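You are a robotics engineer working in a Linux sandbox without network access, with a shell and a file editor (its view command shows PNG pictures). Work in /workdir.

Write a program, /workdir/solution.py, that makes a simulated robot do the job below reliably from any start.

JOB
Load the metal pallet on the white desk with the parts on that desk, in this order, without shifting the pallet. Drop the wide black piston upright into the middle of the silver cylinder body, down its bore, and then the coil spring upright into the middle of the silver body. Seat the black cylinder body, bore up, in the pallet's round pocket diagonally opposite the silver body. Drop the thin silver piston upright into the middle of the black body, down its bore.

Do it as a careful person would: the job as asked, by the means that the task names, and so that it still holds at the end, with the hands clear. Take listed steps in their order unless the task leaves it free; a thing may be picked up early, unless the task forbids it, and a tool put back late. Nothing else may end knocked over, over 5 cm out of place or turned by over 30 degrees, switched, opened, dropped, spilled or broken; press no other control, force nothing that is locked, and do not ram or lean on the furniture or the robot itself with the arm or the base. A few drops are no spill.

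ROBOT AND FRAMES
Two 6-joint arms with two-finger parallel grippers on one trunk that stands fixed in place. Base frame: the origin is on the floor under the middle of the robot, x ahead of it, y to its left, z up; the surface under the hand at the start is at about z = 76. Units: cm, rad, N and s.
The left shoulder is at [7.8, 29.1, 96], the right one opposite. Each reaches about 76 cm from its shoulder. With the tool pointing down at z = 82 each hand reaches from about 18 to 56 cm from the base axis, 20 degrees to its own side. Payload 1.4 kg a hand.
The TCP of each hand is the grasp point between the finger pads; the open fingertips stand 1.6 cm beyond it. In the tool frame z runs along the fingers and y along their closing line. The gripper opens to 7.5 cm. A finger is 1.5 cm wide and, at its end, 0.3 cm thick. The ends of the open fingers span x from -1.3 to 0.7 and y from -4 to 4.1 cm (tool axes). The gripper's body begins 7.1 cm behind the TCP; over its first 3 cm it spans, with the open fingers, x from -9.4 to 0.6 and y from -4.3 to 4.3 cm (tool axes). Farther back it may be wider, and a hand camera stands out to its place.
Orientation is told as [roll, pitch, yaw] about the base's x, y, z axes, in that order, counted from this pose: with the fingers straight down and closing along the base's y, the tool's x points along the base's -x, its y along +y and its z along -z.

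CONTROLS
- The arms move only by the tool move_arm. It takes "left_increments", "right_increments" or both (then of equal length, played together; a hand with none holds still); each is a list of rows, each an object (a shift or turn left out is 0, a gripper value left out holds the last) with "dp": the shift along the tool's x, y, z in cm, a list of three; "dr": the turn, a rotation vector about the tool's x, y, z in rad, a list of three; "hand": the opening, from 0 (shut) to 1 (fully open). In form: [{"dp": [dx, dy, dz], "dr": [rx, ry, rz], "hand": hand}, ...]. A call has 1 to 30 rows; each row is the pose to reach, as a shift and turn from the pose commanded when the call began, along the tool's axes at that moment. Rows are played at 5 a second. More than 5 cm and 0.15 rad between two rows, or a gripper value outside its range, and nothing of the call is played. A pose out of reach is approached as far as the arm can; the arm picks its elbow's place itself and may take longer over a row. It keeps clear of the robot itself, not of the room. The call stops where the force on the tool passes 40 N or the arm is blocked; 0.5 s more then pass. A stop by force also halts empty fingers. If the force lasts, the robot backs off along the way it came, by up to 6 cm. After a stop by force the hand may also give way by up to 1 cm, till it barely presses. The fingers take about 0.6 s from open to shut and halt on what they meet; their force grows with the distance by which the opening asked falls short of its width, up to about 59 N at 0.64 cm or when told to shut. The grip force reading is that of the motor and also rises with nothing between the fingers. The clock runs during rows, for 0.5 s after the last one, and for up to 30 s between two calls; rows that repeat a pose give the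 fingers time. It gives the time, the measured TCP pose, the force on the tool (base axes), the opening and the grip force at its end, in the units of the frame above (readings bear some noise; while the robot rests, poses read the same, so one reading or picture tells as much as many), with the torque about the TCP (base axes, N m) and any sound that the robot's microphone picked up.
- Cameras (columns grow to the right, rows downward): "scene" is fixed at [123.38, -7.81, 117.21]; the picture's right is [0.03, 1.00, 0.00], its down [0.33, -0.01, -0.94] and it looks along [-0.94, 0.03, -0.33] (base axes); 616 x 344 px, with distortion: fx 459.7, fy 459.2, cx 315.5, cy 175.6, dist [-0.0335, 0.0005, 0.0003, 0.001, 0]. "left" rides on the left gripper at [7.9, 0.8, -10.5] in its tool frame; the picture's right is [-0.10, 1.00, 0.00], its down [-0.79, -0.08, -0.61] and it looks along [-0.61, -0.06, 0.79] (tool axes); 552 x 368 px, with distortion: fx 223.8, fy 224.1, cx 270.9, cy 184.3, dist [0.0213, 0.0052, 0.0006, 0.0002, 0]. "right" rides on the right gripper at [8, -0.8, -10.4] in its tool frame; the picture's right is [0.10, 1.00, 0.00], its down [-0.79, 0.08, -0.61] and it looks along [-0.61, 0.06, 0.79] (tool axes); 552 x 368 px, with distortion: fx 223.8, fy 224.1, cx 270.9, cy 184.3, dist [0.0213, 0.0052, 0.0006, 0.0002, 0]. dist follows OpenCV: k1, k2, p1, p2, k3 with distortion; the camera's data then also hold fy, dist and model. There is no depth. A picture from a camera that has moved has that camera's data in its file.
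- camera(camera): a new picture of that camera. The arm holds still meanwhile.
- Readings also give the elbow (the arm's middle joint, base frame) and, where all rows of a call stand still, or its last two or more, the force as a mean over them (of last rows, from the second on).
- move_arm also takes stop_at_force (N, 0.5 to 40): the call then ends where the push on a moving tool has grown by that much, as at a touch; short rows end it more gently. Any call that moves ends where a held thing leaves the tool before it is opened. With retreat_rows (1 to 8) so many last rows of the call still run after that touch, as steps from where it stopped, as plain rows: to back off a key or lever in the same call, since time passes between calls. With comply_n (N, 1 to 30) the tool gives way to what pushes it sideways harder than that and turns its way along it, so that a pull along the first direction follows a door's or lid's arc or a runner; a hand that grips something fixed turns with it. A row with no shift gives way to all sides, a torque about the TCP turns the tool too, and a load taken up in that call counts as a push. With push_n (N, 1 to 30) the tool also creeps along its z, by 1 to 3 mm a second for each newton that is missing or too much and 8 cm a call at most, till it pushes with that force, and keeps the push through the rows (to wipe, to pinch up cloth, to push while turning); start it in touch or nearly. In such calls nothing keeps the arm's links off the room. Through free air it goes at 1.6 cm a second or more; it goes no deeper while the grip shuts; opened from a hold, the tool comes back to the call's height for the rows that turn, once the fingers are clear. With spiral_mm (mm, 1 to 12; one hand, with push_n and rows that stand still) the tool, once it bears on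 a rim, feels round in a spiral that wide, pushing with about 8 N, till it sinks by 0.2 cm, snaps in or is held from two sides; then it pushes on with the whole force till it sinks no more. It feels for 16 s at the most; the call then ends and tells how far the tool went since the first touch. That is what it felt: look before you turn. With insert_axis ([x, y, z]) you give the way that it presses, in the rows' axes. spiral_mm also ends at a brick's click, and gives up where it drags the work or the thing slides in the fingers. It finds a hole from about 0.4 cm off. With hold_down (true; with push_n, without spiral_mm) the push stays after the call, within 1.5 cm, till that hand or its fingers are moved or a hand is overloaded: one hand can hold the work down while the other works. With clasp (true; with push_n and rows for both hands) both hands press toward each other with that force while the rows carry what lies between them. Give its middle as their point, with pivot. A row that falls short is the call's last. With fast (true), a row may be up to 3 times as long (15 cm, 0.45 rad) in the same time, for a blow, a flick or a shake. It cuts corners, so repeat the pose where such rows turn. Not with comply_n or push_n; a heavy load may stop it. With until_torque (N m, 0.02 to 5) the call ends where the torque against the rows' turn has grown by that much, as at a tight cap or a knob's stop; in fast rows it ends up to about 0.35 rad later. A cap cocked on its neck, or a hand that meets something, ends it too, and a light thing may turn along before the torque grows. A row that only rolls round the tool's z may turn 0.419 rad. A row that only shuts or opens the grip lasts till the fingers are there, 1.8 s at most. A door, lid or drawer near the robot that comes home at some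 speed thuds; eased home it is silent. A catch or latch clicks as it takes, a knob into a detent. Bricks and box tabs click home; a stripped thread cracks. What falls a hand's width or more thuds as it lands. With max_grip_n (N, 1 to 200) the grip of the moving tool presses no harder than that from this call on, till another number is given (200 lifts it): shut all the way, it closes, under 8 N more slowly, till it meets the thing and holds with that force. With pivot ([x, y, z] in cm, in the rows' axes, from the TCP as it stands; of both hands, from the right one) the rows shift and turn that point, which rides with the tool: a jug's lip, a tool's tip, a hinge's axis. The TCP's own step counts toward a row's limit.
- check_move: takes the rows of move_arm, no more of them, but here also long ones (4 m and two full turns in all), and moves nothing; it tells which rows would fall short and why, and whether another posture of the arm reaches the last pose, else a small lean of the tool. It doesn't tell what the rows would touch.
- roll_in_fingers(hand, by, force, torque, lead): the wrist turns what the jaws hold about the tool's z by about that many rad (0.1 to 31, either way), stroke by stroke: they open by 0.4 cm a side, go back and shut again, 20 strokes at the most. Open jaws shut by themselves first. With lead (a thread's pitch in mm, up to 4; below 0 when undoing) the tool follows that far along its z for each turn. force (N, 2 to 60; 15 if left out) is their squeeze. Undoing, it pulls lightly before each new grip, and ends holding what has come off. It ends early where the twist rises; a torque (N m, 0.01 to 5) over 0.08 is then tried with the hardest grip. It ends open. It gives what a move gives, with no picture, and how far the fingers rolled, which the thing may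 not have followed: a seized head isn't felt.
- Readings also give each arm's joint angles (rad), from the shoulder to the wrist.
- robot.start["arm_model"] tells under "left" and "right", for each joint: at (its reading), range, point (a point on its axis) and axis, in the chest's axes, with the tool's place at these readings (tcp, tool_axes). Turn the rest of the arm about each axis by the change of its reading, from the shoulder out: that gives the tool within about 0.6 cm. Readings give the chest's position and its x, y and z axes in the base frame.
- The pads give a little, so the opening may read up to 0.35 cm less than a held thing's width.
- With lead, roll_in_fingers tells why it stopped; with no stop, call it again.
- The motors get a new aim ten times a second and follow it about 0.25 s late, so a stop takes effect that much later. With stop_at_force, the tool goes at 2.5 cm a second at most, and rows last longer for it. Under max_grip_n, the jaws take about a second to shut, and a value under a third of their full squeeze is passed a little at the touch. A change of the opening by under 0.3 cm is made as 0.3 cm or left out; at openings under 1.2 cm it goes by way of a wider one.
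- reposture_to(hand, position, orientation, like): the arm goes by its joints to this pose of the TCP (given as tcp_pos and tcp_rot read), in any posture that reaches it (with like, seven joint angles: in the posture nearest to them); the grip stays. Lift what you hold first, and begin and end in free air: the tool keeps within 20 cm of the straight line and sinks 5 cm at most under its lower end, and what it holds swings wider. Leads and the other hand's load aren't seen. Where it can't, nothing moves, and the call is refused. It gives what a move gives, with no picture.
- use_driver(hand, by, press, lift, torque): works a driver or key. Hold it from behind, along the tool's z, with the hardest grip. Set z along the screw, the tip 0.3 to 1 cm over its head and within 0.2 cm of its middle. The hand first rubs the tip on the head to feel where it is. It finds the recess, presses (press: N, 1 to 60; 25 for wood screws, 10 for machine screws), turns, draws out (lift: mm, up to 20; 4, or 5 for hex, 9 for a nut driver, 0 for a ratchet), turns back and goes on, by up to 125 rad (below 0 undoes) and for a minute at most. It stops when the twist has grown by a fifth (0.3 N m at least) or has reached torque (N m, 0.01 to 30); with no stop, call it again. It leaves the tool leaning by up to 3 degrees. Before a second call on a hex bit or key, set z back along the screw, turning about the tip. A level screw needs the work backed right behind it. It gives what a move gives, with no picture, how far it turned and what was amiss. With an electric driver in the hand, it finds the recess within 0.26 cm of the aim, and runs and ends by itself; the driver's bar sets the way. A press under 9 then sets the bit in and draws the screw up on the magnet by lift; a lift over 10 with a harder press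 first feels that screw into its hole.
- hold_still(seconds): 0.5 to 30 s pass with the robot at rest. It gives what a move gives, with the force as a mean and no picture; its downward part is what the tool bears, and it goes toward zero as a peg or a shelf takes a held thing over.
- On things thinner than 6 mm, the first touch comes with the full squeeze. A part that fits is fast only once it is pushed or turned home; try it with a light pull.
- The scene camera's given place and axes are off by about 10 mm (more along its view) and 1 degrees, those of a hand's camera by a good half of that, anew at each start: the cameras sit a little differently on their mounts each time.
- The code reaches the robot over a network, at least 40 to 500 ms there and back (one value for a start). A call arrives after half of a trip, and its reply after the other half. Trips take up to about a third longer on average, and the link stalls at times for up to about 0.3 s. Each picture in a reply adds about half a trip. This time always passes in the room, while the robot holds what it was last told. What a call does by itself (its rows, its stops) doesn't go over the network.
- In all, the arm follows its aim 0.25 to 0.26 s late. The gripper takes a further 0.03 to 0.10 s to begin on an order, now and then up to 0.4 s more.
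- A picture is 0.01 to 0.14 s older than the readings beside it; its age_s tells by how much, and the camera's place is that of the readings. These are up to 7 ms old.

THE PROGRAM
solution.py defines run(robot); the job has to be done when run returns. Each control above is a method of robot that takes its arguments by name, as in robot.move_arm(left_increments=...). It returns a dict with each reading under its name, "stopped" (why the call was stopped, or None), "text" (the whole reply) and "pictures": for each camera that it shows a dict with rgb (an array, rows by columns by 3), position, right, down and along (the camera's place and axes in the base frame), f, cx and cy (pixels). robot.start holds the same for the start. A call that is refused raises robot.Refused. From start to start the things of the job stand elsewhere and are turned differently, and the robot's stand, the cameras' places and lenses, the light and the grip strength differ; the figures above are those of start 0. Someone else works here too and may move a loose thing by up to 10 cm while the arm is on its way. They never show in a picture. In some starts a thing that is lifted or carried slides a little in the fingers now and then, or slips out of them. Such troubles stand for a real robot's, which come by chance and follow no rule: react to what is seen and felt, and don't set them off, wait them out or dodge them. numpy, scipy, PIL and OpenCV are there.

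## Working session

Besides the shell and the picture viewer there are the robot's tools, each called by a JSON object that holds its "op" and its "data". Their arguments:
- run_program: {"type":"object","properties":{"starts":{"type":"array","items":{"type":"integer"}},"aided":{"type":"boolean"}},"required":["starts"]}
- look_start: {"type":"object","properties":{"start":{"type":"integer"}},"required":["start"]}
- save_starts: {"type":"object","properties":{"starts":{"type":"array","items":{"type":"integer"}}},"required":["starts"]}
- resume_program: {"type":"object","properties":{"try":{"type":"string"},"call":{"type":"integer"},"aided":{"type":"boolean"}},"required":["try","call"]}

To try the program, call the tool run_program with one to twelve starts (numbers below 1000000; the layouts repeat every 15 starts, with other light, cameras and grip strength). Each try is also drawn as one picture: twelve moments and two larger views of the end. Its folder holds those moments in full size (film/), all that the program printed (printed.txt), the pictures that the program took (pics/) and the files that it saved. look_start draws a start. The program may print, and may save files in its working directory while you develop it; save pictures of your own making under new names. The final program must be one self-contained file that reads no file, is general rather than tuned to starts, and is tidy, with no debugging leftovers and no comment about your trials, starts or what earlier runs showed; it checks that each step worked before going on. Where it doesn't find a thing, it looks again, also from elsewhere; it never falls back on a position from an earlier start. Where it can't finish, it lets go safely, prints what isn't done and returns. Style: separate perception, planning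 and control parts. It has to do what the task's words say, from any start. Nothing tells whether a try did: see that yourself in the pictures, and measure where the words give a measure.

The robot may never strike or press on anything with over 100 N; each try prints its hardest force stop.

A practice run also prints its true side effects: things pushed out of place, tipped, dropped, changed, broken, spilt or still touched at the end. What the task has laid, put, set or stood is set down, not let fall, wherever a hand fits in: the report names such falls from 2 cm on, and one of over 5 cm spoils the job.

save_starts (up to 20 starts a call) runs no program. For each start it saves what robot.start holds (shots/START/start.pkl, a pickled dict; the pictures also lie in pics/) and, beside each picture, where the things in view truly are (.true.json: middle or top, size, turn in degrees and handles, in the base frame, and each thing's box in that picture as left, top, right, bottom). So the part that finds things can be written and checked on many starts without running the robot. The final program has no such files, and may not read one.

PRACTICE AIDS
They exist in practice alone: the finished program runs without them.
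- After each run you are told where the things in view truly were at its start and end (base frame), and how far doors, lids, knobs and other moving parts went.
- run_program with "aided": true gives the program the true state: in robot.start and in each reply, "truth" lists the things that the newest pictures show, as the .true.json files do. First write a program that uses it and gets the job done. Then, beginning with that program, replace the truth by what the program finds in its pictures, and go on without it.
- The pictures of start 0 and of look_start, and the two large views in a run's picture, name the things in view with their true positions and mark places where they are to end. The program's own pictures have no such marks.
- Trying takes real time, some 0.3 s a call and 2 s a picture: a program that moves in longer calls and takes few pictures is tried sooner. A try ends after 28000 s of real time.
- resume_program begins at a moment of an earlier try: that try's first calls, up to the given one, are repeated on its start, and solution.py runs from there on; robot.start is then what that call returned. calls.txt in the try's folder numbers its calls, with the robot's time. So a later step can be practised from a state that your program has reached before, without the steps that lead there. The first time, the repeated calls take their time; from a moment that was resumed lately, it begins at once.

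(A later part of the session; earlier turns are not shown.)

```bash
cd /workdir; cat src/c_perception.py src/d_estimation.py
```

```text
# ======================================================================================================================
# Perception
# ======================================================================================================================

class Picture:
    """A picture in grey, with its lens and the pose that was read for its camera."""

    def __init__(self, data):
        self.grey = data["rgb"].astype(np.float32).mean(axis=2)
        self.read_pose = pose(data["position"], orthonormal(np.array([data["right"], data["down"], data["along"]]).T))
        self.focal = np.array([data["f"], data.get("fy", data["f"])])
        self.centre = np.array([data["cx"], data["cy"]])
        self.distortion = data.get("dist", [0] * 5)
        self.smooth = cv2.GaussianBlur(self.grey, (0, 0), 0.6)
        self.grain = max(0.5, float(np.median(np.abs(cv2.Laplacian(self.grey, cv2.CV_32F)))) / 3)
        self.slopes = {}

    def project(self, points):
        depth = np.maximum(points[..., 2], 0.5)
        x, y = points[..., 0] / depth, points[..., 1] / depth
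        k1, k2, p1, p2, k3 = self.distortion
        r = np.minimum(x * x + y * y, 4)
        gain = 1 + r * (k1 + r * (k2 + r * k3))
        bent = [x * gain + 2 * p1 * x * y + p2 * (r + 2 * x * x), y * gain + 2 * p2 * x * y + p1 * (r + 2 * y * y)]
        return np.stack(bent, axis=-1) * self.focal + self.centre

    def contains(self, pixels, border=4):
        return ((pixels > border) & (pixels < np.array(self.grey.shape[::-1]) - 1 - border)).all(axis=-1)

    def slope_at(self, pixels, blur):
        """The brightness gradient, levelled so that every clear edge has about length 1."""
        if blur not in self.slopes:
            smooth = cv2.GaussianBlur(self.grey, (0, 0), blur)
            slope = np.dstack([cv2.Sobel(smooth, cv2.CV_32F, 1, 0), cv2.Sobel(smooth, cv2.CV_32F, 0, 1)]) / 8
            size = np.linalg.norm(slope, axis=2)
            reach = np.ones((2 * int(blur + 0.5) + 1,) * 2, np.uint8)
            slope /= (cv2.dilate(size, reach) + (1.5 + self.grain) / blur)[..., None]
            slope[[0, -1]] = slope[:, [0, -1]] = 0
            self.slopes[blur] = slope
        height, width = self.grey.shape
        index = (pixels + 0.5).astype(np.int32)
        return self.slopes[blur][np.clip(index[..., 1], 0, height - 1), np.clip(index[..., 0], 0, width - 1)]

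    def find_edges(self, pixels, normals, reach):
        """For each pixel, the offset along its normal to the best step from dark to bright, and that step's size."""
        offsets = np.arange(-reach - 0.75, reach + 0.76, 0.25)
        along = np.c_[-normals[:, 1], normals[:, 0]]
        profile = 0
        for side in (-0.8, 0, 0.8):
            grid = ((pixels + side * along)[:, None] + offsets[:, None] * normals[:, None]).astype(np.float32)
            profile = profile + cv2.remap(self.smooth, grid, None, cv2.INTER_LINEAR, borderMode=cv2.BORDER_REPLICATE) / 3
        rise = profile[:, 4:] - profile[:, :-4]
        rise = cv2.GaussianBlur(rise, (5, 1), 1.0, borderType=cv2.BORDER_REPLICATE)
        before, middle, after = rise[:, :-2], rise[:, 1:-1], rise[:, 2:]
        offsets = offsets[3:-3]
        peaks = (middle >= before) & (middle > after) & (middle > 0)
        merit = np.where(peaks, np.sqrt(np.abs(middle)) * np.exp(-(offsets / reach) ** 2), 0)
        best = merit.argmax(axis=1)
        before, middle, after, merit = (a[np.arange(len(best)), best] for a in (before, middle, after, merit))
        fraction = 0.5 * (before - after) / np.minimum(before - 2 * middle + after, -1e-6)
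        return offsets[best] + 0.25 * np.clip(fraction, -1, 1), np.where(merit > 0, middle, 0)


@dataclass
class Fit:
    """A thing's pose in a camera's frame, as measured in one picture."""
    pose: np.ndarray
    information: np.ndarray = None    # of a twist of that pose, from the picture alone
    pull: np.ndarray = None           # the information times the twist that the picture alone asks for
    quality: float = 0.0              # the share of the expected edges that were found
    support: float = 0.0              # the weight of the expected edges


@dataclass
class Screen:
    """A solid that hides edges behind it. A backdrop also confuses the edges that are seen against it."""
    solid: Solid
    pose: np.ndarray
    margin: float
    backdrop: bool = False


class Matcher:
    """Lays a shape on a picture, leaving out the edges that the screens spoil."""

    def __init__(self, picture, shape, screens=()):
        self.picture, self.shape, self.screens = picture, shape, screens

    def edges(self, place):
        """The visible edge points with their pixels, the normals toward their brighter sides and their weights."""
        points, tangents, brighter, weights = self.shape.seen_from(inverse(place)[:3, 3])
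        seen = carry(place, points)
        pixels = self.picture.project(seen)
        keep = self.picture.contains(pixels) & (seen[:, 2] > 2)
        for screen in self.screens:
            back = inverse(screen.pose)
            entry = screen.solid.entry(back[:3, 3], carry(back, seen[keep]), screen.margin)
            keep[keep] = np.isinf(entry) if screen.backdrop else entry > 1
        along, across = (self.picture.project(carry(place, points + 0.01 * a)) - pixels for a in (tangents, brighter))
        normals = unit(np.c_[-along[:, 1], along[:, 0]])
        normals *= np.sign((normals * across).sum(axis=1))[:, None]
        length = np.linalg.norm(along, axis=1) * seen[:, 2] / (0.01 * self.picture.focal[0])
        weights = weights * np.clip(2 * length, 0.2, 1)
        return points[keep], pixels[keep], normals[keep], weights[keep]

    def jacobian(self, place, points):
        """How the points' pixels move with a twist of the place: points x 2 x 6."""
        seen = carry(place, points)
        lens = np.zeros((len(points), 2, 3))
        lens[:, [0, 1], [0, 1]] = 1
        lens[:, :, 2] = -seen[:, :2] / seen[:, 2:]
        rate = (lens * self.picture.focal[:, None] / seen[:, 2, None, None]) @ place[:3, :3]
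        return np.concatenate([rate, np.cross(points[:, None], rate)], axis=2)

    def explore(self, guess, covariance, count=3):
        """The best few places within the covariance round the guess, by a narrowing random search."""
        points, pixels, normals, weights = self.edges(guess)
        if len(points) < 8:
            return []
        thin = slice(None, None, 1 + len(points) // 130)
        points, pixels, normals, weights = points[thin], pixels[thin], normals[thin], weights[thin]
        root = np.linalg.cholesky(covariance)
        motion = (self.jacobian(guess, points) @ root).reshape(-1, 6)
        _, spread, directions = np.linalg.svd(motion / np.sqrt(len(points)), full_matrices=False)
        if spread[0] < 0.4:
            return [guess]
        motion = (motion @ directions.T).astype(np.float32)
        signed = (normals * weights[:, None] / weights.sum()).astype(np.float32)
        size = np.linalg.norm(pixels.std(axis=0))
        random = np.random.default_rng(0)
        samples = 1.3 * random.standard_normal((int(np.clip(40 * spread[0] * spread[1], 300, 6000)), 6))
        samples[:, 2:] *= 0.6
        for blur in [b for b in (3.0, 2.0, 1.4) if b < min(spread[0], size / 5)] + [1.0, 1.0]:
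            shifts = (samples.astype(np.float32) @ motion.T).reshape(len(samples), -1, 2)
            scores = (self.picture.slope_at(pixels + shifts, blur) * signed).sum(axis=(1, 2))
            ranked = samples[np.argsort(0.003 * (samples ** 2).sum(axis=1) - scores)[:40]]
            noise = random.standard_normal((1000, 6)) * np.minimum(0.6 * blur / (spread + 1e-9), 0.6)
            samples = np.vstack([ranked, np.tile(ranked, (25, 1)) + noise])
        chosen = []
        for sample in ranked:
            if all(np.linalg.norm((sample - other) * spread) > 2 for other in chosen):
                chosen.append(sample)
        return [guess @ moved(root @ directions.T @ sample) for sample in chosen[:count]]

    def refine(self, start, guess, covariance):
        """Robust Gauss-Newton on the edges. A seventh unknown is the amount by which bright areas bleed into dark."""
        place, prior = start, np.linalg.inv(covariance)
        for reach in (3.0, 2.0, 1.5, 1.5):
            points, pixels, normals, weights = self.edges(place)
            if len(points) < 8:
                return Fit(place)
            offsets, steps = self.picture.find_edges(pixels, normals, reach)
            clear = steps ** 2 / (steps ** 2 + (2 + 1.2 * self.picture.grain) ** 2)
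            rows = np.c_[np.einsum("ij,ijk->ik", normals, self.jacobian(place, points)), np.ones(len(points))]
            variance = 0.3 ** 2 * max(1.0, weights.sum() / 25)
            update = np.zeros(7)
            for _ in range(5):
                misses = offsets - rows @ update
                trust = weights * clear / (1 + (misses / (0.3 * reach)) ** 2) / variance
                normal, right = (rows.T * trust) @ rows, rows.T @ (trust * offsets)
                normal[6, 6] += 1 / 0.2 ** 2
                information = normal[:6, :6] - np.outer(normal[6, :6], normal[6, :6]) / normal[6, 6]
                pull = right[:6] - normal[6, :6] * right[6] / normal[6, 6]
                twist = np.linalg.solve(information + prior, pull + prior @ twist_between(place, guess))
                update = np.r_[twist, (right[6] - normal[6, :6] @ twist) / normal[6, 6]]
            place = place @ moved(twist)
        found = weights * clear * np.exp(-((offsets - rows @ update) / 0.8) ** 2)
        return Fit(place, information, pull - information @ twist, found.sum() / weights.sum(), weights.sum())

    def fit(self, guess, covariance):
        fits = [self.refine(start, guess, covariance) for start in self.explore(guess, covariance)]
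        return max(fits, key=lambda fit: fit.quality, default=Fit(guess))


# ======================================================================================================================
# Estimation
# ======================================================================================================================

JOINTS = [0, 1, 3, 4, 5, 6]    # the readings list seven joints, of which the third is fixed
TOOL_DOWN = np.diag([-1.0, 1.0, -1.0])


def sigmas(shift, turn):
    return np.r_[np.broadcast_to(shift, 3), np.broadcast_to(turn, 3)]


class Kinematics:
    """The arm as its maker describes it."""

    def __init__(self, start, side):
        model = start["arm_model"][side]
        chest = pose(start["chest position"], np.array(start["chest axes"]).T)
        self.zero = np.array(model["at"])[JOINTS]
        self.low, self.high = np.array(model["range"])[JOINTS].T
        self.points = carry(chest, np.array(model["point"])[JOINTS])
        self.axes = unit(np.array(model["axis"])[JOINTS]) @ chest[:3, :3].T
        self.tool = chest @ pose(model["tcp"], orthonormal(np.array(model["tool_axes"]).T))

    def chain(self, joints):
        """The tool's pose, and a point and the direction of each joint's axis."""
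        turn, shift = np.eye(3), np.zeros(3)
        points, axes = np.empty((2, 6, 3))
        for i, angle in enumerate(joints - self.zero):
            points[i], axes[i] = turn @ self.points[i] + shift, turn @ self.axes[i]
            turn = turn @ rotation(self.axes[i] * angle)
            shift = points[i] - turn @ self.points[i]
        return pose(shift, turn) @ self.tool, points, axes

    def forward(self, joints):
        return self.chain(joints)[0]

    def solve(self, target, joints):
        """Joint angles for the target, from these on; None if they aren't found within the joints' ranges."""
        for _ in range(40):
            tool, points, axes = self.chain(joints)
            error = np.r_[target[:3, 3] - tool[:3, 3], 20 * turn_of(target[:3, :3] @ tool[:3, :3].T)]
            if np.abs(error).max() < 1e-3:
                return joints
            rates = np.hstack([np.cross(axes, tool[:3, 3] - points), 20 * axes])
            step = np.linalg.solve(rates @ rates.T + 0.05 * np.eye(6), rates @ error)
            joints = np.clip(joints + step * min(1, 0.4 / np.abs(step).max()), self.low, self.high)
            joints[2] = max(joints[2], 0.28)
        return None

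    def gravity(self, joints):
        """The rough torque of the links' weight on each joint, in N m."""
        tool, points, axes = self.chain(joints)
        links = ((1.2, (points[1] + points[2]) / 2, 2), (1.0, (points[2] + points[3]) / 2, 3), (0.4, points[3], 3),
                 (0.4, points[5], 5), (0.6, carry(tool, [-4.3, 0, -11]), 6))
        torque = np.zeros(6)
        for mass, centre, count in links:
            lever = centre - points[:count]
            torque[:count] += 0.0981 * mass * (axes[:count, 1] * lever[:, 0] - axes[:count, 0] * lever[:, 1])
        return torque


class Belief:
    """A Gaussian over named blocks of unknowns."""

    def __init__(self):
        self.mean, self.covariance, self.blocks = np.zeros(0), np.zeros((0, 0)), {}

    def reset(self, name, sigma, mean=0.0):
        if name not in self.blocks:
            self.blocks[name] = len(self.mean) + np.arange(len(sigma))
            self.mean, self.covariance = np.pad(self.mean, (0, len(sigma))), np.pad(self.covariance, (0, len(sigma)))
        self.fade(name, 0.0, sigma)
        self.mean[self.blocks[name]] = mean

    def fade(self, name, keep, sigma):
        """Keeps a share of what is known of a block and adds noise to it."""
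        block = self.blocks[name]
        self.mean[block] *= keep
        self.covariance[block] *= keep
        self.covariance[:, block] *= keep
        self.covariance[block, block] += np.square(sigma)

    def value(self, name):
        return self.mean[self.blocks[name]]

    def linearise(self, function, names):
        """The pose that the function gives, and how its twist depends on the unknowns of the named blocks."""
        centre, rates = function(), np.zeros((6, len(self.mean)))
        for index in np.unique(np.concatenate([self.blocks[name] for name in names])):
            self.mean[index] += 1e-5
            rates[:, index] = twist_between(centre, function()) / 1e-5
            self.mean[index] -= 1e-5
        return centre, rates

    def absorb(self, function, names, fit):
        """The iterated Kalman update for a fit of the pose that the function gives."""
        before = self.mean.copy()
        for _ in range(3):
            centre, rates = self.linearise(function, names)
            cross = self.covariance @ rates.T
            gain = cross @ np.linalg.inv(np.eye(6) + fit.information @ rates @ cross)
            miss = twist_between(centre, fit.pose)
            self.mean = before + gain @ (fit.pull + fit.information @ (miss + rates @ (self.mean - before)))
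            if np.abs(miss * sigmas(1, 20)).max() < 0.2:
                break
        self.covariance -= gain @ fit.information @ cross.T
        self.covariance = (self.covariance + self.covariance.T) / 2

    def redefine(self, name, rates, sigma):
        """Makes a block the linear function of the unknowns that the rates give, plus noise."""
        block = self.blocks[name]
        change = np.eye(len(self.mean))
        change[block] = rates
        self.covariance = change @ self.covariance @ change.T
        self.covariance[block, block] += np.square(sigma)
        self.mean[block] = 0


class ArmState:
    """Turns an arm's readings into its true pose: the joints have offsets, sag under load and have some play."""
    PLAY = np.array([0.0024, 0, 0, 0, 0.001, 0.001])
    JITTER = sigmas(0.035, 0.0015)

    def __init__(self, belief, start, side):
        self.belief, self.side, self.kinematics = belief, side, Kinematics(start, side)
        self.blocks = [(side, name) for name in ("offset", "sag", "tip", "jitter")]
        belief.reset((side, "offset"), [0.03] * 6)
        belief.reset((side, "sag"), [1e-6, 0.002, 0.002, 0.008, 0.008, 0.008], [0, 0.0015, 0.0015, 0.012, 0.012, 0.012])
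        belief.reset((side, "tip"), sigmas(0.1, 0.004))
        belief.reset((side, "jitter"), self.JITTER)
        self.joints, self.lag = np.array(start[side + "_joint angles"])[JOINTS], np.zeros(6)
        self.take(start)

    def take(self, reading):
        roll, pitch, yaw = reading[self.side + "_tcp_rot"]
        self.read_pose = pose(reading[self.side + "_tcp_pos"],
                              rotation(yaw * Z) @ rotation(pitch * Y) @ rotation(roll * X) @ TOOL_DOWN)
        self.width = reading[self.side + "_gripper_width"]
        rounded = np.array(reading[self.side + "_joint angles"])[JOINTS]
        joints = self.kinematics.solve(self.read_pose, rounded)    # the pose is read more finely than the joints
        joints = rounded if joints is None else joints
        travel = np.linalg.norm(joints - self.joints)
        if travel > 0.002:
            keep = 0.95 * np.exp(-travel / 0.3)
            self.belief.fade((self.side, "jitter"), keep, self.JITTER * np.sqrt(1 - keep ** 2))
        self.lag = np.clip(self.lag + joints - self.joints, -self.PLAY, self.PLAY)
        self.joints, self.torque = joints, self.kinematics.gravity(joints)

    def error(self, torque):
        return self.belief.value((self.side, "offset")) + self.belief.value((self.side, "sag")) * torque - self.lag

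    def flange_to_tool(self):
        return moved(self.belief.value((self.side, "tip")) + self.belief.value((self.side, "jitter")))

    def tool(self):
        return self.kinematics.forward(self.joints + self.error(self.torque)) @ self.flange_to_tool()

    def joints_for(self, target, seed=None):
        """The joint readings at which the tool would truly be at the target; None if it is out of reach."""
        flange = target @ inverse(self.flange_to_tool())
        true = self.kinematics.solve(flange, (self.joints if seed is None else seed) + self.error(self.torque))
        return None if true is None else true - self.error(self.kinematics.gravity(true))


class World:
    """Where everything is. Each frame hangs on a parent (None: the base) by a fixed pose and an unknown twist."""

    def __init__(self, start):
        self.belief, self.frames = Belief(), {}
        self.arms = {side: ArmState(self.belief, start, side) for side in ("left", "right")}
        self.set(("scene", "camera"), None, Picture(start["pictures"]["scene"]).read_pose, sigmas(1.0, 0.018))
        for side, arm in self.arms.items():
            mount = inverse(arm.read_pose) @ Picture(start["pictures"][side]).read_pose
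            self.set((side, "camera"), side, mount, sigmas(0.45, 0.008))

    def set(self, name, parent, place, sigma):
        self.frames[name] = parent, place
        self.belief.reset(name, sigma)

    def parent(self, name):
        return self.frames[name][0] if name in self.frames else None

    def lineage(self, name):
        return [] if name is None else [name] + self.lineage(self.parent(name))

    def path(self, name, base):
        """The frames from the nearest common ancestor down to the name, and those down to the base."""
        one, other = self.lineage(name), self.lineage(base)
        return [a for a in one[::-1] if a not in other], [a for a in other[::-1] if a not in one]

    def pose(self, name, base=None):
        ends = []
        for frames in self.path(name, base):
            end = np.eye(4)
            for frame in frames:
                end = end @ (self.arms[frame].tool() if frame in self.arms
                             else self.frames[frame][1] @ moved(self.belief.value(frame)))
            ends.append(end)
        return inverse(ends[1]) @ ends[0]

    def blocks(self, name, base):
        frames = sum(self.path(name, base), [])
        return sum((self.arms[frame].blocks if frame in self.arms else [frame] for frame in frames), [])

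    def predict(self, name, base):
        """The name's pose in the base's frame, and the covariance of its twist."""
        centre, rates = self.belief.linearise(lambda: self.pose(name, base), self.blocks(name, base))
        return centre, rates @ self.belief.covariance @ rates.T + np.diag(sigmas(1e-3, 1e-4) ** 2)

    def absorb(self, name, base, fit):
        self.belief.absorb(lambda: self.pose(name, base), self.blocks(name, base), fit)

    def hand_over(self, name, parent, sigma):
        """Hangs a frame on another parent without moving it."""
        centre, rates = self.belief.linearise(lambda: self.pose(name, parent), self.blocks(name, parent))
        self.frames[name] = parent, centre
        self.belief.redefine(name, rates, sigma)
```

```bash
cd /workdir; cat src/e_planning.py src/f_control.py
```

```text
# ======================================================================================================================
# Planning
# ======================================================================================================================

FULL_OPENING = 7.5
PAD_POINT = np.array([-0.05, 0, 1.0])    # where a part's axis is to cross the pads
CAMERA_BLOCK = box((6.6, -2.2, -13.0), (9.4, 2.2, -10.0))
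PARKED = np.array([0.1, 0.2, 1.5, 1.3, 1.57, 0])


def attitude(heading, pitch):
    """The tool's axes with the closing line level and the fingers leaning toward the heading by the pitch."""
    return rotation(heading * Z) @ rotation(-pitch * Y) @ TOOL_DOWN


def heading_of(tool):
    return np.arctan2(-tool[0, 1], tool[1, 1])


def level(heading):
    return np.array([np.cos(heading), np.sin(heading), 0])


def bearing(arm, point):
    return np.arctan2(*(point - arm.kinematics.points[0])[1::-1])


def grip_pose(part, foot, heading, pitch):
    axes = attitude(heading, pitch)
    tip_drop = (axes @ (PAD_POINT - FINGER_OUTLINE[1:3]).T)[2].max()
    return pose(foot + (part.grip_height + tip_drop) * Z - axes @ PAD_POINT, axes)


def opening_for(part):
    return min(FULL_OPENING, part.grip_width + 2.0)


def between(a, b, share):
    return pose(a[:3, 3] + share * (b[:3, 3] - a[:3, 3]), a[:3, :3] @ rotation(share * turn_of(a[:3, :3].T @ b[:3, :3])))


def comfortable(arm, target, seed=None):
    """Joint readings for the target that keep off the joints' limits and off a straight elbow, or None."""
    if seed is None:
        seed = np.array([-bearing(arm, target[:3, 3]), 0.9, 1.3, 0.5, 1.57, 0])
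    joints = arm.joints_for(target, seed)
    if joints is None or joints[2] < 0.45:
        return None
    return joints if ((joints > arm.kinematics.low + 0.04) & (joints < arm.kinematics.high - 0.04)).all() else None


class Clearance:
    """How near a hand comes to the desk and to some things."""

    def __init__(self, world, things, width):
        shape = gripper_shape(width)
        self.hand = shape.solids + [CAMERA_BLOCK]
        self.probes = np.vstack([shape.edges[::2, :3]] + [solid.corners for solid in self.hand])
        self.obstacles = [Solid(carry(world.pose(thing), solid.corners)) for thing in things for solid in thing.shape.solids]
        self.corners = np.vstack([solid.corners for solid in self.obstacles])

    def at(self, tool):
        probes, corners = carry(tool, self.probes), carry(inverse(tool), self.corners)
        return min([probes[:, 2].min() - DESK_Z] + [solid.distance(probes).min() for solid in self.obstacles]
                   + [solid.distance(corners).min() for solid in self.hand])

    def hides(self, eye, point):
        return any(solid.entry(eye, point[None], 0.2)[0] < 1 for solid in self.obstacles)


@dataclass
class Plan:
    cost: float
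    side: str
    pitch: float
    pick_heading: float
    place_heading: float
    tilt: float


def posture_cost(arm, tool, clearance, lift):
    """How ill an arm suits a pose that it comes down to from some way above; inf if it can't or mustn't be there."""
    low = comfortable(arm, tool)
    high = None if low is None else comfortable(arm, shifted(tool, lift * Z), low)
    if high is None:
        return np.inf
    gap = min(clearance.at(tool), clearance.at(shifted(tool, 1.5 * Z)))
    if gap < 0.15:
        return np.inf
    return 4 * max(0, 1.15 - min(low[2], high[2])) ** 2 + 6 * max(0, 0.5 - gap)


def best_heading(arm, point, cost_of):
    costs = []
    for swing in (0, 0.2, -0.2, 0.4, -0.4, 0.65, -0.65, 0.9, -0.9, 1.2, -1.2):
        if costs and min(costs)[0] <= 0.5 * swing ** 2:
            break
        heading = bearing(arm, point) + swing
        costs.append((cost_of(heading) + 0.5 * swing ** 2, heading))
    return min(costs)


def entry_pose(held, mouth, heading, tilt):
    """The tool's pose that puts the held part's foot at the mouth, with its far edge lowered by the tilt."""
    axis = held[:3, 2]
    upright = attitude(heading, np.arctan2(-axis[0], -axis[2]))
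    axes = rotation(tilt * np.cross(Z, level(heading))) @ upright
    return pose(mouth - axes @ held[:3, 3], axes)


def plan_transfer(world, part, mouth, tilt, others):
    """The arm, pitch and headings with which to take a standing part to the mouth of a hole; None if there are none."""
    foot = world.pose(part)[:3, 3]
    picking, placing = Clearance(world, others, opening_for(part)), Clearance(world, others, part.grip_width + 1)
    best = Plan(np.inf, "", 0, 0, 0, 0)
    for pitch in np.radians([20, 25, 15, 30, 35, 39, 43, 46, 49, 52, 54]):
        held = inverse(grip_pose(part, np.zeros(3), 0, pitch))
        for side, arm in world.arms.items():
            def pick_cost(heading):
                tool = grip_pose(part, foot, heading, pitch)
                hidden = picking.hides(carry(tool, world.pose((side, "camera"), side)[:3, 3]), foot + 0.3 * Z)
                return posture_cost(arm, tool, picking, 6.0) + 1.5 * hidden

            cost = 2 * (pitch - 0.25) ** 2
            if cost < best.cost:
                extra, pick_heading = best_heading(arm, foot, pick_cost)
                cost += extra
            for lean in sorted({tilt, 0.65 * tilt, 0.3 * tilt}, reverse=True):
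                so_far = cost + 12 * (tilt - lean)
                if so_far < best.cost:
                    extra, place_heading = best_heading(arm, mouth, lambda heading: posture_cost(
                        arm, entry_pose(held, mouth, heading, lean), placing, 3.0))
                    if so_far + extra < best.cost:
                        best = Plan(so_far + extra, side, pitch, pick_heading, place_heading, lean)
    return best if best.side else None


def viewpoint(world, side, point, swing, elevation, distance, floor):
    """Joint readings from which the hand's camera sees the point below the fingers, about as asked; or None."""
    arm = world.arms[side]
    heading = bearing(arm, point) + swing
    eye_in_tool = world.pose((side, "camera"), side)[:3, 3]
    for retreat in range(12):
        angle, away = elevation - 0.04 * retreat, distance + 0.8 * retreat
        axes = attitude(heading, 1.22 - angle)
        eye = point + away * (np.sin(angle) * Z - np.cos(angle) * level(heading))
        tool = pose(eye - axes @ eye_in_tool, axes)
        joints = comfortable(arm, shifted(tool, max(0, floor - tool[2, 3]) * Z))
        if joints is not None:
            return joints
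    return None


# ======================================================================================================================
# Control
# ======================================================================================================================

class Trouble(Exception):
    """Something went wrong that the step at hand can't put right."""


class Hand:
    """Drives one arm. Its joints trail their command by their friction, so each is led by that much."""
    FRICTION = np.array([3, 13, 8, 5.5, 5.5, 5.5]) / 1000
    NOTICEABLE = np.array([1, 1.5, 1.5, 2, 2, 2]) / 1000

    def __init__(self, robot, world, side):
        self.robot, self.world, self.side, self.arm = robot, world, side, world.arms[side]
        self.command, self.aim = self.arm.read_pose, self.arm.joints
        self.bias = np.zeros(6)

    def tool(self):
        return self.arm.tool()

    def play(self, path, width=None, **options):
        """Sends the joints along a path of commands, in rows that are as short as the robot wants them."""
        poses, last = [], self.aim
        for joints in path:
            start, end = self.arm.kinematics.forward(last), self.arm.kinematics.forward(joints)
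            step = twist_between(start, end)
            count = 1 + int(max(np.linalg.norm(step[:3]) / 3.0, np.linalg.norm(step[3:]) / 0.1, np.abs(joints - last).max() / 0.1))
            poses += [self.arm.kinematics.forward(last + (joints - last) * (i + 1) / count) for i in range(count)]
            last = joints
        for first in range(0, len(poses), 30):
            twists = [twist_between(self.command, target) for target in poses[first:first + 30]]
            rows = [{"dp": twist[:3].tolist(), "dr": twist[3:].tolist()} for twist in twists]
            if width is not None:
                rows[0]["hand"] = float(np.clip(width / FULL_OPENING, 0, 1))
            reading = self.robot.move_arm(**{self.side + "_increments": rows}, **options)
            for arm in self.world.arms.values():
                arm.take(reading)
            self.command = poses[first:first + 30][-1]
            if reading["stopped"] or any("out of reach" in key for key in reading):
                self.command, self.aim, self.bias = self.arm.read_pose, self.arm.joints, np.zeros(6)
                raise Trouble(f"the {self.side} arm was stopped: {reading['stopped'] or 'out of reach'}")
        self.aim = last
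        return reading

    def set_width(self, width, **options):
        return self.play([self.aim] * 3, width, **options)

    def follow(self, path, width=None, learn=True):
        """Takes the joints' readings along a path. A joint that has nowhere to go keeps its command."""
        commands, command = [], self.aim
        for start, end in zip([self.arm.joints] + path, path):
            drive = np.clip((end - start) / self.NOTICEABLE, -1, 1) ** 3
            command = command + np.abs(drive) * (end + self.bias + np.sign(drive) * self.FRICTION - command)
            commands.append(command)
        reading = self.play(commands + commands[-1:], width)
        if learn:
            self.bias += 0.5 * np.abs(drive) * np.clip(path[-1] - self.arm.joints, -0.02, 0.02)
        return reading

    def nudge(self, shift, tilt=0.0, learn=True):
        """A short move. It leaves the base joint alone, since that one has the most play."""
        tool, points, axes = self.arm.kinematics.chain(self.arm.joints + self.arm.error(self.arm.torque))
        rates = np.c_[np.cross(axes, tool[:3, 3] + 2 * tool[:3, 2] - points), axes @ tool[:3, 1]]
        step = np.zeros(6)
        step[1:5] = np.linalg.solve(rates[1:5].T, np.r_[shift, tilt])
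        count = 1 + int(np.linalg.norm(shift) / 0.5)
        return self.follow([self.arm.joints + step * (i + 1) / count for i in range(count)], learn=learn)

    def line(self, targets, step):
        path, start = [], self.tool()
        for target in targets:
            twist = twist_between(start, target)
            count = 1 + int(max(np.linalg.norm(twist[:3]) / step, np.linalg.norm(twist[3:]) / 0.08))
            for i in range(count):
                joints = self.arm.joints_for(between(start, target, (i + 1) / count), path[-1] if path else None)
                if joints is None:
                    raise Trouble(f"the {self.side} arm can't reach its aim")
                path.append(joints)
            start = target
        return path

    def go(self, *targets, step=1.5, width=None):
        """Takes the tool along straight lines."""
        return self.follow(self.line(targets, step), width)

    def settle(self, target, tolerance, tries=5):
        """Corrects the fingertips' place until it is within the tolerances (ahead, sideways, up) of the target's."""
        for _ in range(tries):
            miss = carry(target, 2 * Z) - carry(self.tool(), 2 * Z)
            if (np.abs(rotation(-heading_of(target) * Z) @ miss) < tolerance).all():
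                return True
            if np.linalg.norm(miss[:2]) > 0.6:
                self.go(target)
            else:
                self.nudge(miss, twist_between(self.tool(), target)[4])
        return False

    def travel(self, joints, floor, width=None):
        """Goes to a far posture by the joints, keeping the tool and its camera above the floor on the way."""
        path, here = [], self.arm.joints
        count = 2 + int(np.abs(joints - here).max() / 0.1)
        ends = [self.arm.kinematics.forward(end)[2, 3] for end in (here, joints)]
        if ends[0] < floor - 1:
            self.go(shifted(self.tool(), (floor - ends[0]) * Z))
            here = self.arm.joints
        for share in np.linspace(0, 1, count + 1)[1:]:
            point = here + share * (joints - here)
            tool = self.arm.kinematics.forward(point)
            lack = min(floor, ends[1]) - tool[2, 3]
            raised = self.arm.kinematics.solve(shifted(tool, lack * Z), point) if lack > 0.3 else None
            path.append(point if raised is None else raised)
        return self.follow(path, width)

    def park(self):
        outward = -1 if self.side == "left" else 1
        self.travel(PARKED * [outward, 1, 1, 1, 1, 1], DESK_Z + 12)
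```

```bash
cd /workdir; cat src/g_job.py; cat dev/build.py dev/dbg.py dev/x1.py dev/dv.py dev/v1.py
```

```text
# ======================================================================================================================
# Watching
# ======================================================================================================================

STANDING = sigmas([0.5, 0.5, 0.01], [0.003, 0.003, 1e-4])
NUDGED = sigmas([0.4, 0.4, 1e-3], [1e-4, 1e-4, 1e-4])
SLID = sigmas([0.2, 0.02, 0.2], [0.01, 0.08, 1e-4])
SAFE_HEIGHT = DESK_Z + 11


class Watcher:
    """Takes pictures and keeps the world up to date with them."""

    def __init__(self, robot, world):
        self.robot, self.world = robot, world
        self.known = []

    def snap(self, source):
        return Picture(self.robot.camera(camera=source)["pictures"][source])

    def screens(self, source, thing):
        camera, screens = (source, "camera"), []
        held = self.world.parent(thing) in self.world.arms
        if source in self.world.arms:
            place, covariance = self.world.predict(source, camera)
            margin = 0.05 + 1.5 * np.sqrt(covariance[1, 1])
            fingers = gripper_shape(self.world.arms[source].width).solids
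            screens += [Screen(solid, place, margin, backdrop=True) for solid in fingers]
        for other in self.known:
            if other is not thing:
                screens += [Screen(solid, self.world.pose(other, camera), 0.1, held and solid is other.shape.solids[-1])
                            for solid in other.shape.solids]
        return screens

    def check_mount(self, side, picture):
        guess, covariance = self.world.predict(side, (side, "camera"))
        fit = Matcher(picture, gripper_shape(self.world.arms[side].width)).fit(guess, covariance)
        if fit.quality > 0.6:
            self.world.absorb(side, (side, "camera"), Fit(fit.pose, 0.3 * fit.information, 0.3 * fit.pull))
        return fit

    def track(self, source, picture, thing, slack=None):
        """Measures a thing near where it is expected. With slack, it may have moved by about that much."""
        camera = (source, "camera")
        guess, covariance = self.world.predict(thing, camera)
        matcher = Matcher(picture, thing.shape, self.screens(source, thing))
        fit = matcher.fit(guess, 2 * covariance)
        if slack is not None and fit.quality < 0.85:
            other = matcher.fit(guess, 2 * covariance + np.diag(slack ** 2))
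            if other.quality > max(fit.quality + 0.15, thing.clarity) and other.support > 0.7 * fit.support:
                self.world.belief.fade(thing, 1.0, slack)
                fit = other
        if fit.quality >= thing.clarity:
            self.world.absorb(thing, camera, fit)
        return fit

    def look(self, source, part=None):
        """Takes a picture and measures the pallet and the part in it. Tells whether the part was seen."""
        picture = self.snap(source)
        self.track(source, picture, PALLET)
        if part is None:
            return picture
        slack = SLID if self.world.parent(part) in self.world.arms else NUDGED
        return self.track(source, picture, part, slack).quality >= part.clarity


# ======================================================================================================================
# The job
# ======================================================================================================================

class Job:
    def __init__(self, robot):
        self.world = World(robot.start)
        self.watcher = Watcher(robot, self.world)
        self.hands = {side: Hand(robot, self.world, side) for side in self.world.arms}
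        self.active = None

    def use(self, side):
        """Gives the desk to one arm and parks the other."""
        if self.active != side:
            self.hands["left" if side == "right" else "right"].park()
            self.active = side
        return self.hands[side]

    def calibrate(self, side):
        hand = self.use(side)
        for swing, elevation, distance in ((0, 0.95, 32), (0.5, 0.9, 26), (-0.5, 0.9, 26), (0, 0.6, 22)):
            joints = viewpoint(self.world, side, carry(self.world.pose(PALLET), PLATE_TOP * Z), swing, elevation, distance, SAFE_HEIGHT)
            if joints is not None:
                hand.travel(joints, SAFE_HEIGHT, FULL_OPENING)
                picture = self.watcher.snap(side)
                self.watcher.check_mount(side, picture)
                self.watcher.track(side, picture, PALLET)

    def mouth(self, step):
        return carry(self.world.pose(step.host), [*step.centre, step.rim])

    def pick(self, hand, part, plan):
        def grip():
            return grip_pose(part, self.world.pose(part)[:3, 3], plan.pick_heading, plan.pitch)

        hand.travel(comfortable(hand.arm, shifted(grip(), 6 * Z)), SAFE_HEIGHT, opening_for(part))
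        self.watcher.look(hand.side, part)
        hand.go(shifted(grip(), 2.5 * Z))
        self.watcher.look(hand.side, part)
        hand.settle(shifted(grip(), 2.5 * Z), [0.15, 0.15, 0.5])
        hand.nudge(grip()[:3, 3] - hand.tool()[:3, 3], twist_between(hand.tool(), grip())[4])
        self.watcher.look(hand.side, part)
        hand.settle(grip(), [0.12, 0.06, 0.12])
        hand.set_width(0, max_grip_n=part.squeeze)
        self.world.hand_over(part, hand.side, sigmas([0.03, 0.1, 0.02], [0.03, 0.015, 1e-4]))
        self.watcher.look(hand.side, part)
        hand.go(shifted(hand.tool(), 2 * Z), step=0.6)
        self.watcher.look(hand.side, part)

    def load(self, step):
        part, world = step.part, self.world
        others = [thing for thing in self.watcher.known if thing is not part]
        plan = plan_transfer(world, part, self.mouth(step), step.tilt, others)
        hand = self.use(plan.side)
        self.pick(hand, part, plan)
        self.insert(hand, step, plan)

    def insert(self, hand, step, plan):
        part, world = step.part, self.world
        ahead = level(plan.place_heading)
        back = 0.15 * (plan.tilt > 0)

        def entry(height):
            return entry_pose(world.pose(part, hand.side), self.mouth(step) + height * Z - back * ahead, plan.place_heading, plan.tilt)

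        def offset():
            return world.pose(part)[:3, 3] - self.mouth(step)

        rise = DESK_Z + 7.2 - world.pose(part)[2, 3]
        hand.go(shifted(hand.tool(), rise * Z), entry(max(2.5, DESK_Z + 7.2 - self.mouth(step)[2])))
        self.watcher.look(hand.side, part)
        hand.go(entry(0.7), step=0.6)
        self.watcher.look(hand.side, part)
        for _ in range(4):
            miss = -offset() - back * ahead + 0.45 * Z
            if (np.abs(rotation(-plan.place_heading * Z) @ miss) < [0.1, 0.04, 0.25]).all():
                break
            hand.nudge(miss)
        for height, aside in zip([0.0, -0.25, -0.5, -0.7, -0.9, -1.1, -1.3], [-1, -0.6, 0, 0.3, 0.6, 0.6, 0.6]):
            hand.nudge(height * Z + aside * back * ahead - offset(), learn=False)
            if offset()[2] < -step.depth + 0.15:
                break
        self.watcher.look(hand.side, part)
        hand.set_width(part.grip_width + 1.0)
        world.set(part, step.host, pose([*step.centre, step.floor]), sigmas([0.04, 0.04, 0.02], 0.003))
        if part is not BLACK_BODY:
            self.watcher.known.remove(part)
        hand.go(shifted(hand.tool(), 4 * Z), step=0.8)
        self.watcher.look(hand.side, BLACK_BODY if BLACK_BODY in (part, step.host) else None)
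        joints = viewpoint(world, hand.side, self.mouth(step), 0, 1.05, 18, self.mouth(step)[2] + 5)
        hand.travel(joints, self.mouth(step)[2] + 5, FULL_OPENING)
        self.watcher.look(hand.side, BLACK_BODY if BLACK_BODY in (part, step.host) else None)

    def survey(self):
        raise NotImplementedError

    def run(self):
        self.survey()
        for step in STEPS:
            self.load(step)
        self.hands[self.active].park()


def run(robot):
    Job(robot).run()
import glob,sys
src=''.join(open(f).read() for f in sorted(glob.glob('/workdir/src/[a-z]_*.py'))).rstrip()+'\n'
open('/workdir/dev/sol.py','w').write(src)
if len(sys.argv)>1:
    extra='' if sys.argv[1]=='final' else '\n\n'+open('/workdir/dev/dbg.py').read()+open('/workdir/dev/'+sys.argv[1]).read()
    open('/workdir/solution.py','w').write(src+extra)
# ---- development hooks
import pickle, time, sys, traceback
np.set_printoptions(linewidth=200,suppress=True,precision=2)
TN={WIDE_PISTON:'wide piston',SPRING:'coil spring',BLACK_BODY:'narrow-bore cylinder body',THIN_PISTON:'thin piston',PALLET:'workpiece pallet'}
REC=[];FITS=[];CUR={}
class Rec:
    def __init__(s,r): s.r=r; s.start=r.start; s.Refused=r.Refused; s.n=0; s.truth={t['name']:t for t in r.start.get('truth',[])}
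    def __getattr__(s,name):
        def f(**kw):
            r=getattr(s.r,name)(**kw); s.n+=1; REC.append((name,kw,r))
            if name=='camera': CUR['data']=r['pictures'][kw['camera']]; CUR['fresh']={t['name'] for t in r.get('truth',[])}; s.truth.update({t['name']:t for t in r.get('truth',[])})
            else: CUR['r']=r
            return r
        return f
def truth_pallet(T):
    c=np.array(T['workpiece pallet']['centre'],float); c[2]=76
    return pose(c,rotation(Z*np.radians(T['workpiece pallet']['yaw'])))
def wrap(cls,name):
    def deco(g):
        f=getattr(cls,name); setattr(cls,name,lambda s,*a,**k:g(f,s,*a,**k))
    return deco
def P_(*a): print('[%d]'%CUR['robot'].n,*a)
@wrap(Watcher,'track')
def _(f,s,source,picture,thing,slack=None):
    cam=(source,'camera'); g,S=s.world.predict(thing,cam); scr=s.screens(source,thing); par=s.world.parent(thing)
    before=s.world.pose(thing,par); fit=f(s,source,picture,thing,slack); d=twist_between(g,fit.pose)
    FITS.append(dict(n=CUR['robot'].n,data=CUR['data'],name=thing.name,guess=g,cov=S,pose=fit.pose,q=fit.quality,scr=[(a.solid.corners,a.pose,a.margin,a.backdrop) for a in scr],held=par in s.world.arms,source=source,post=s.world.pose(thing,cam),cam=s.world.pose(cam),width=s.world.arms[source].width if source in s.world.arms else 0))
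    msg='%s %s q %.2f sup %.0f inn %s'%(source[0],thing.name[:11],fit.quality,fit.support,(d*sigmas(10,1000)).round(1))
    if thing is not PALLET:
        T=CUR['robot'].truth
        if par in s.world.arms:
            h,C=s.world.predict(thing,par); msg+=' held %s ax %s sd %s'%(h[:3,3],h[:3,2],np.sqrt(np.diag(C))[:5]*sigmas(10,1000)[:5])
        if TN[thing] in CUR.get('fresh',()):
            t=T[TN[thing]]; me=carry(s.world.pose(thing,PALLET),thing.height/2*Z); me=carry(truth_pallet(T),me)
            msg+=' err %s tilt %s/%.0f'%((me-t['centre'])*10,t['tilt'],np.degrees(np.arccos(min(1,s.world.pose(thing,PALLET)[2,2]))))
    if thing is not PALLET or fit.quality<.6 or CUR.get('v'): P_(msg)
    return fit
@wrap(Watcher,'check_mount')
def _(f,s,side,picture):
    fit=f(s,side,picture); CUR.get('v') and P_('mount',side,round(fit.quality,2),s.world.belief.value((side,'camera'))*sigmas(10,1000)); return fit
@wrap(Hand,'follow')
def _(f,s,path,*a,**k):
    r=f(s,path,*a,**k); t=s.arm.kinematics.forward(path[-1]); m=s.arm.read_pose
    msg='   go n %d miss %s'%(len(path),rotation(-heading_of(t)*Z)@(m[:3,3]-t[:3,3])*10)
    st=CUR.get('step')
    if st and s.world.parent(st.part)==s.side:
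        msg+=' foot %s F %s'%(rotation(-heading_of(t)*Z)@(s.world.pose(st.part)[:3,3]-CUR['job'].mouth(st))*10,r.get(s.side+'_mean force',r[s.side+'_contact_force']))
    if CUR.get('g'): P_(msg)
    return r
@wrap(Hand,'set_width')
def _(f,s,w,**k):
    r=f(s,w,**k); P_('width',w,'->',r[s.side+'_gripper_width'],r[s.side+'_grasp_force']); return r
@wrap(Job,'load')
def _(f,s,step): CUR['step']=step; P_('=====',step.part.name); return f(s,step)
_plan=plan_transfer
def plan_transfer(*a,**k):
    t=time.time(); p=_plan(*a,**k); P_(p and {k:(round(float(v),2) if not isinstance(v,str) else v) for k,v in p.__dict__.items()},'%.1fs'%(time.time()-t)); return p
def aided_survey(s):
    T=CUR['robot'].truth; rng=np.random.default_rng(0)
    s.world.set(PALLET,None,truth_pallet(T),sigmas([.5,.5,.1],[.002,.002,.03])); s.watcher.known.append(PALLET)
    s.calibrate('left'); s.calibrate('right')
    for p in PARTS:
        c=np.array(T[TN[p]]['centre']); c[2]=76
        c=carry(s.world.pose(PALLET)@inverse(truth_pallet(T)),c)
        s.world.set(p,None,pose(c),STANDING); s.world.hand_over(p,PALLET,sigmas(1e-3,1e-4)); s.world.set(p,PALLET,s.world.pose(p,PALLET),STANDING); s.world.hand_over(p,None,sigmas(1e-3,1e-4)); s.watcher.known.append(p)
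def main(robot,body):
    r=CUR['robot']=Rec(robot)
    try: body(r)
    except Exception: traceback.print_exc(file=sys.stdout)
    pickle.dump(dict(start=robot.start,rec=REC,fits=FITS),open('rec.pkl','wb'))
@wrap(Job,'__init__')
def _(f,s,robot): CUR['job']=s; f(s,robot)
Job.survey=aided_survey; CUR['g']=1; CUR['v']=0
class Quiet:
    def __init__(s): s.f=open('log.txt','w')
    def write(s,t): s.f.write(t); s.f.flush()
def P_(*a): print('[%d]'%CUR['robot'].n,*a,file=CUR.setdefault('out',None) or CUR.__setitem__('out',Quiet()) or CUR['out'])
def run(robot): main(robot,lambda r:Job(r).run())
from sol import *
import pickle,time,sys
from mont import montage
np.set_printoptions(linewidth=200,suppress=True,precision=3)
def overlay(rgb,m,place,f=3,pad=8,size=None,flip=True):
    P,uv,n,w=m.edges(place)
    if len(uv)==0: return np.zeros((50,50,3),'u1')
    x0,y0=np.maximum(uv.min(0)-pad,0).astype(int); x1,y1=(uv.max(0)+pad).astype(int)
    if size: f=min(size[0]/(x1-x0),size[1]/(y1-y0))
    im=cv2.resize(rgb[y0:y1,x0:x1],None,fx=f,fy=f,interpolation=cv2.INTER_CUBIC)
    off,st=m.picture.find_edges(uv,n,1.5)
    for a,o,s in zip(uv,off,st):
        col=(0,255,0) if (abs(o)<0.6 and s>4) else (255,0,0)
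        cv2.circle(im,tuple(int(round(16*((k-o_+.5)*f-.5))) for k,o_ in zip(a,(x0,y0))),18,col,-1,cv2.LINE_AA,4)
    return im[::-1,::-1] if flip else im
def load(run):
    D=pickle.load(open(f'/workdir/runs/{run}/log.pkl','rb')); return D
def truth_pallet(tr):
    T={t['name']:t for t in tr}
    c=np.array(T['workpiece pallet']['centre'],float)
    if 'wide-bore cylinder body' in T and 'pallet 04 front right pocket' in T: c=(c+(np.array(T['wide-bore cylinder body']['centre'])+T['pallet 04 front right pocket']['top'])/2)/2
    c[2]=76
    return pose(c,rotation(Z*np.radians(T['workpiece pallet']['yaw'])))
from dv import *
def show(run,sel,path='../view/a.png',cols=6,size=(260,260),pad=14,key='pose'):
    D=pickle.load(open(f'../runs/{run}/rec.pkl','rb')); TH={t.name:t for t in PARTS+(PALLET,)}; ims=[];lab=[]
    for f in D['fits']:
        if sel(f):
            m=Matcher(Picture(f['data']),TH[f['name']].shape,[Screen(Solid(a),*b) for a,*b in f['scr']])
            ims.append(overlay(f['data']['rgb'],m,f[key],size=size,pad=pad,flip=f['source']!='scene')); lab.append('%d %.2f'%(f['n'],f['q']))
    montage(ims,cols,path,lab)
if __name__=='__main__': show(sys.argv[1],eval('lambda f:'+sys.argv[2]))
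```

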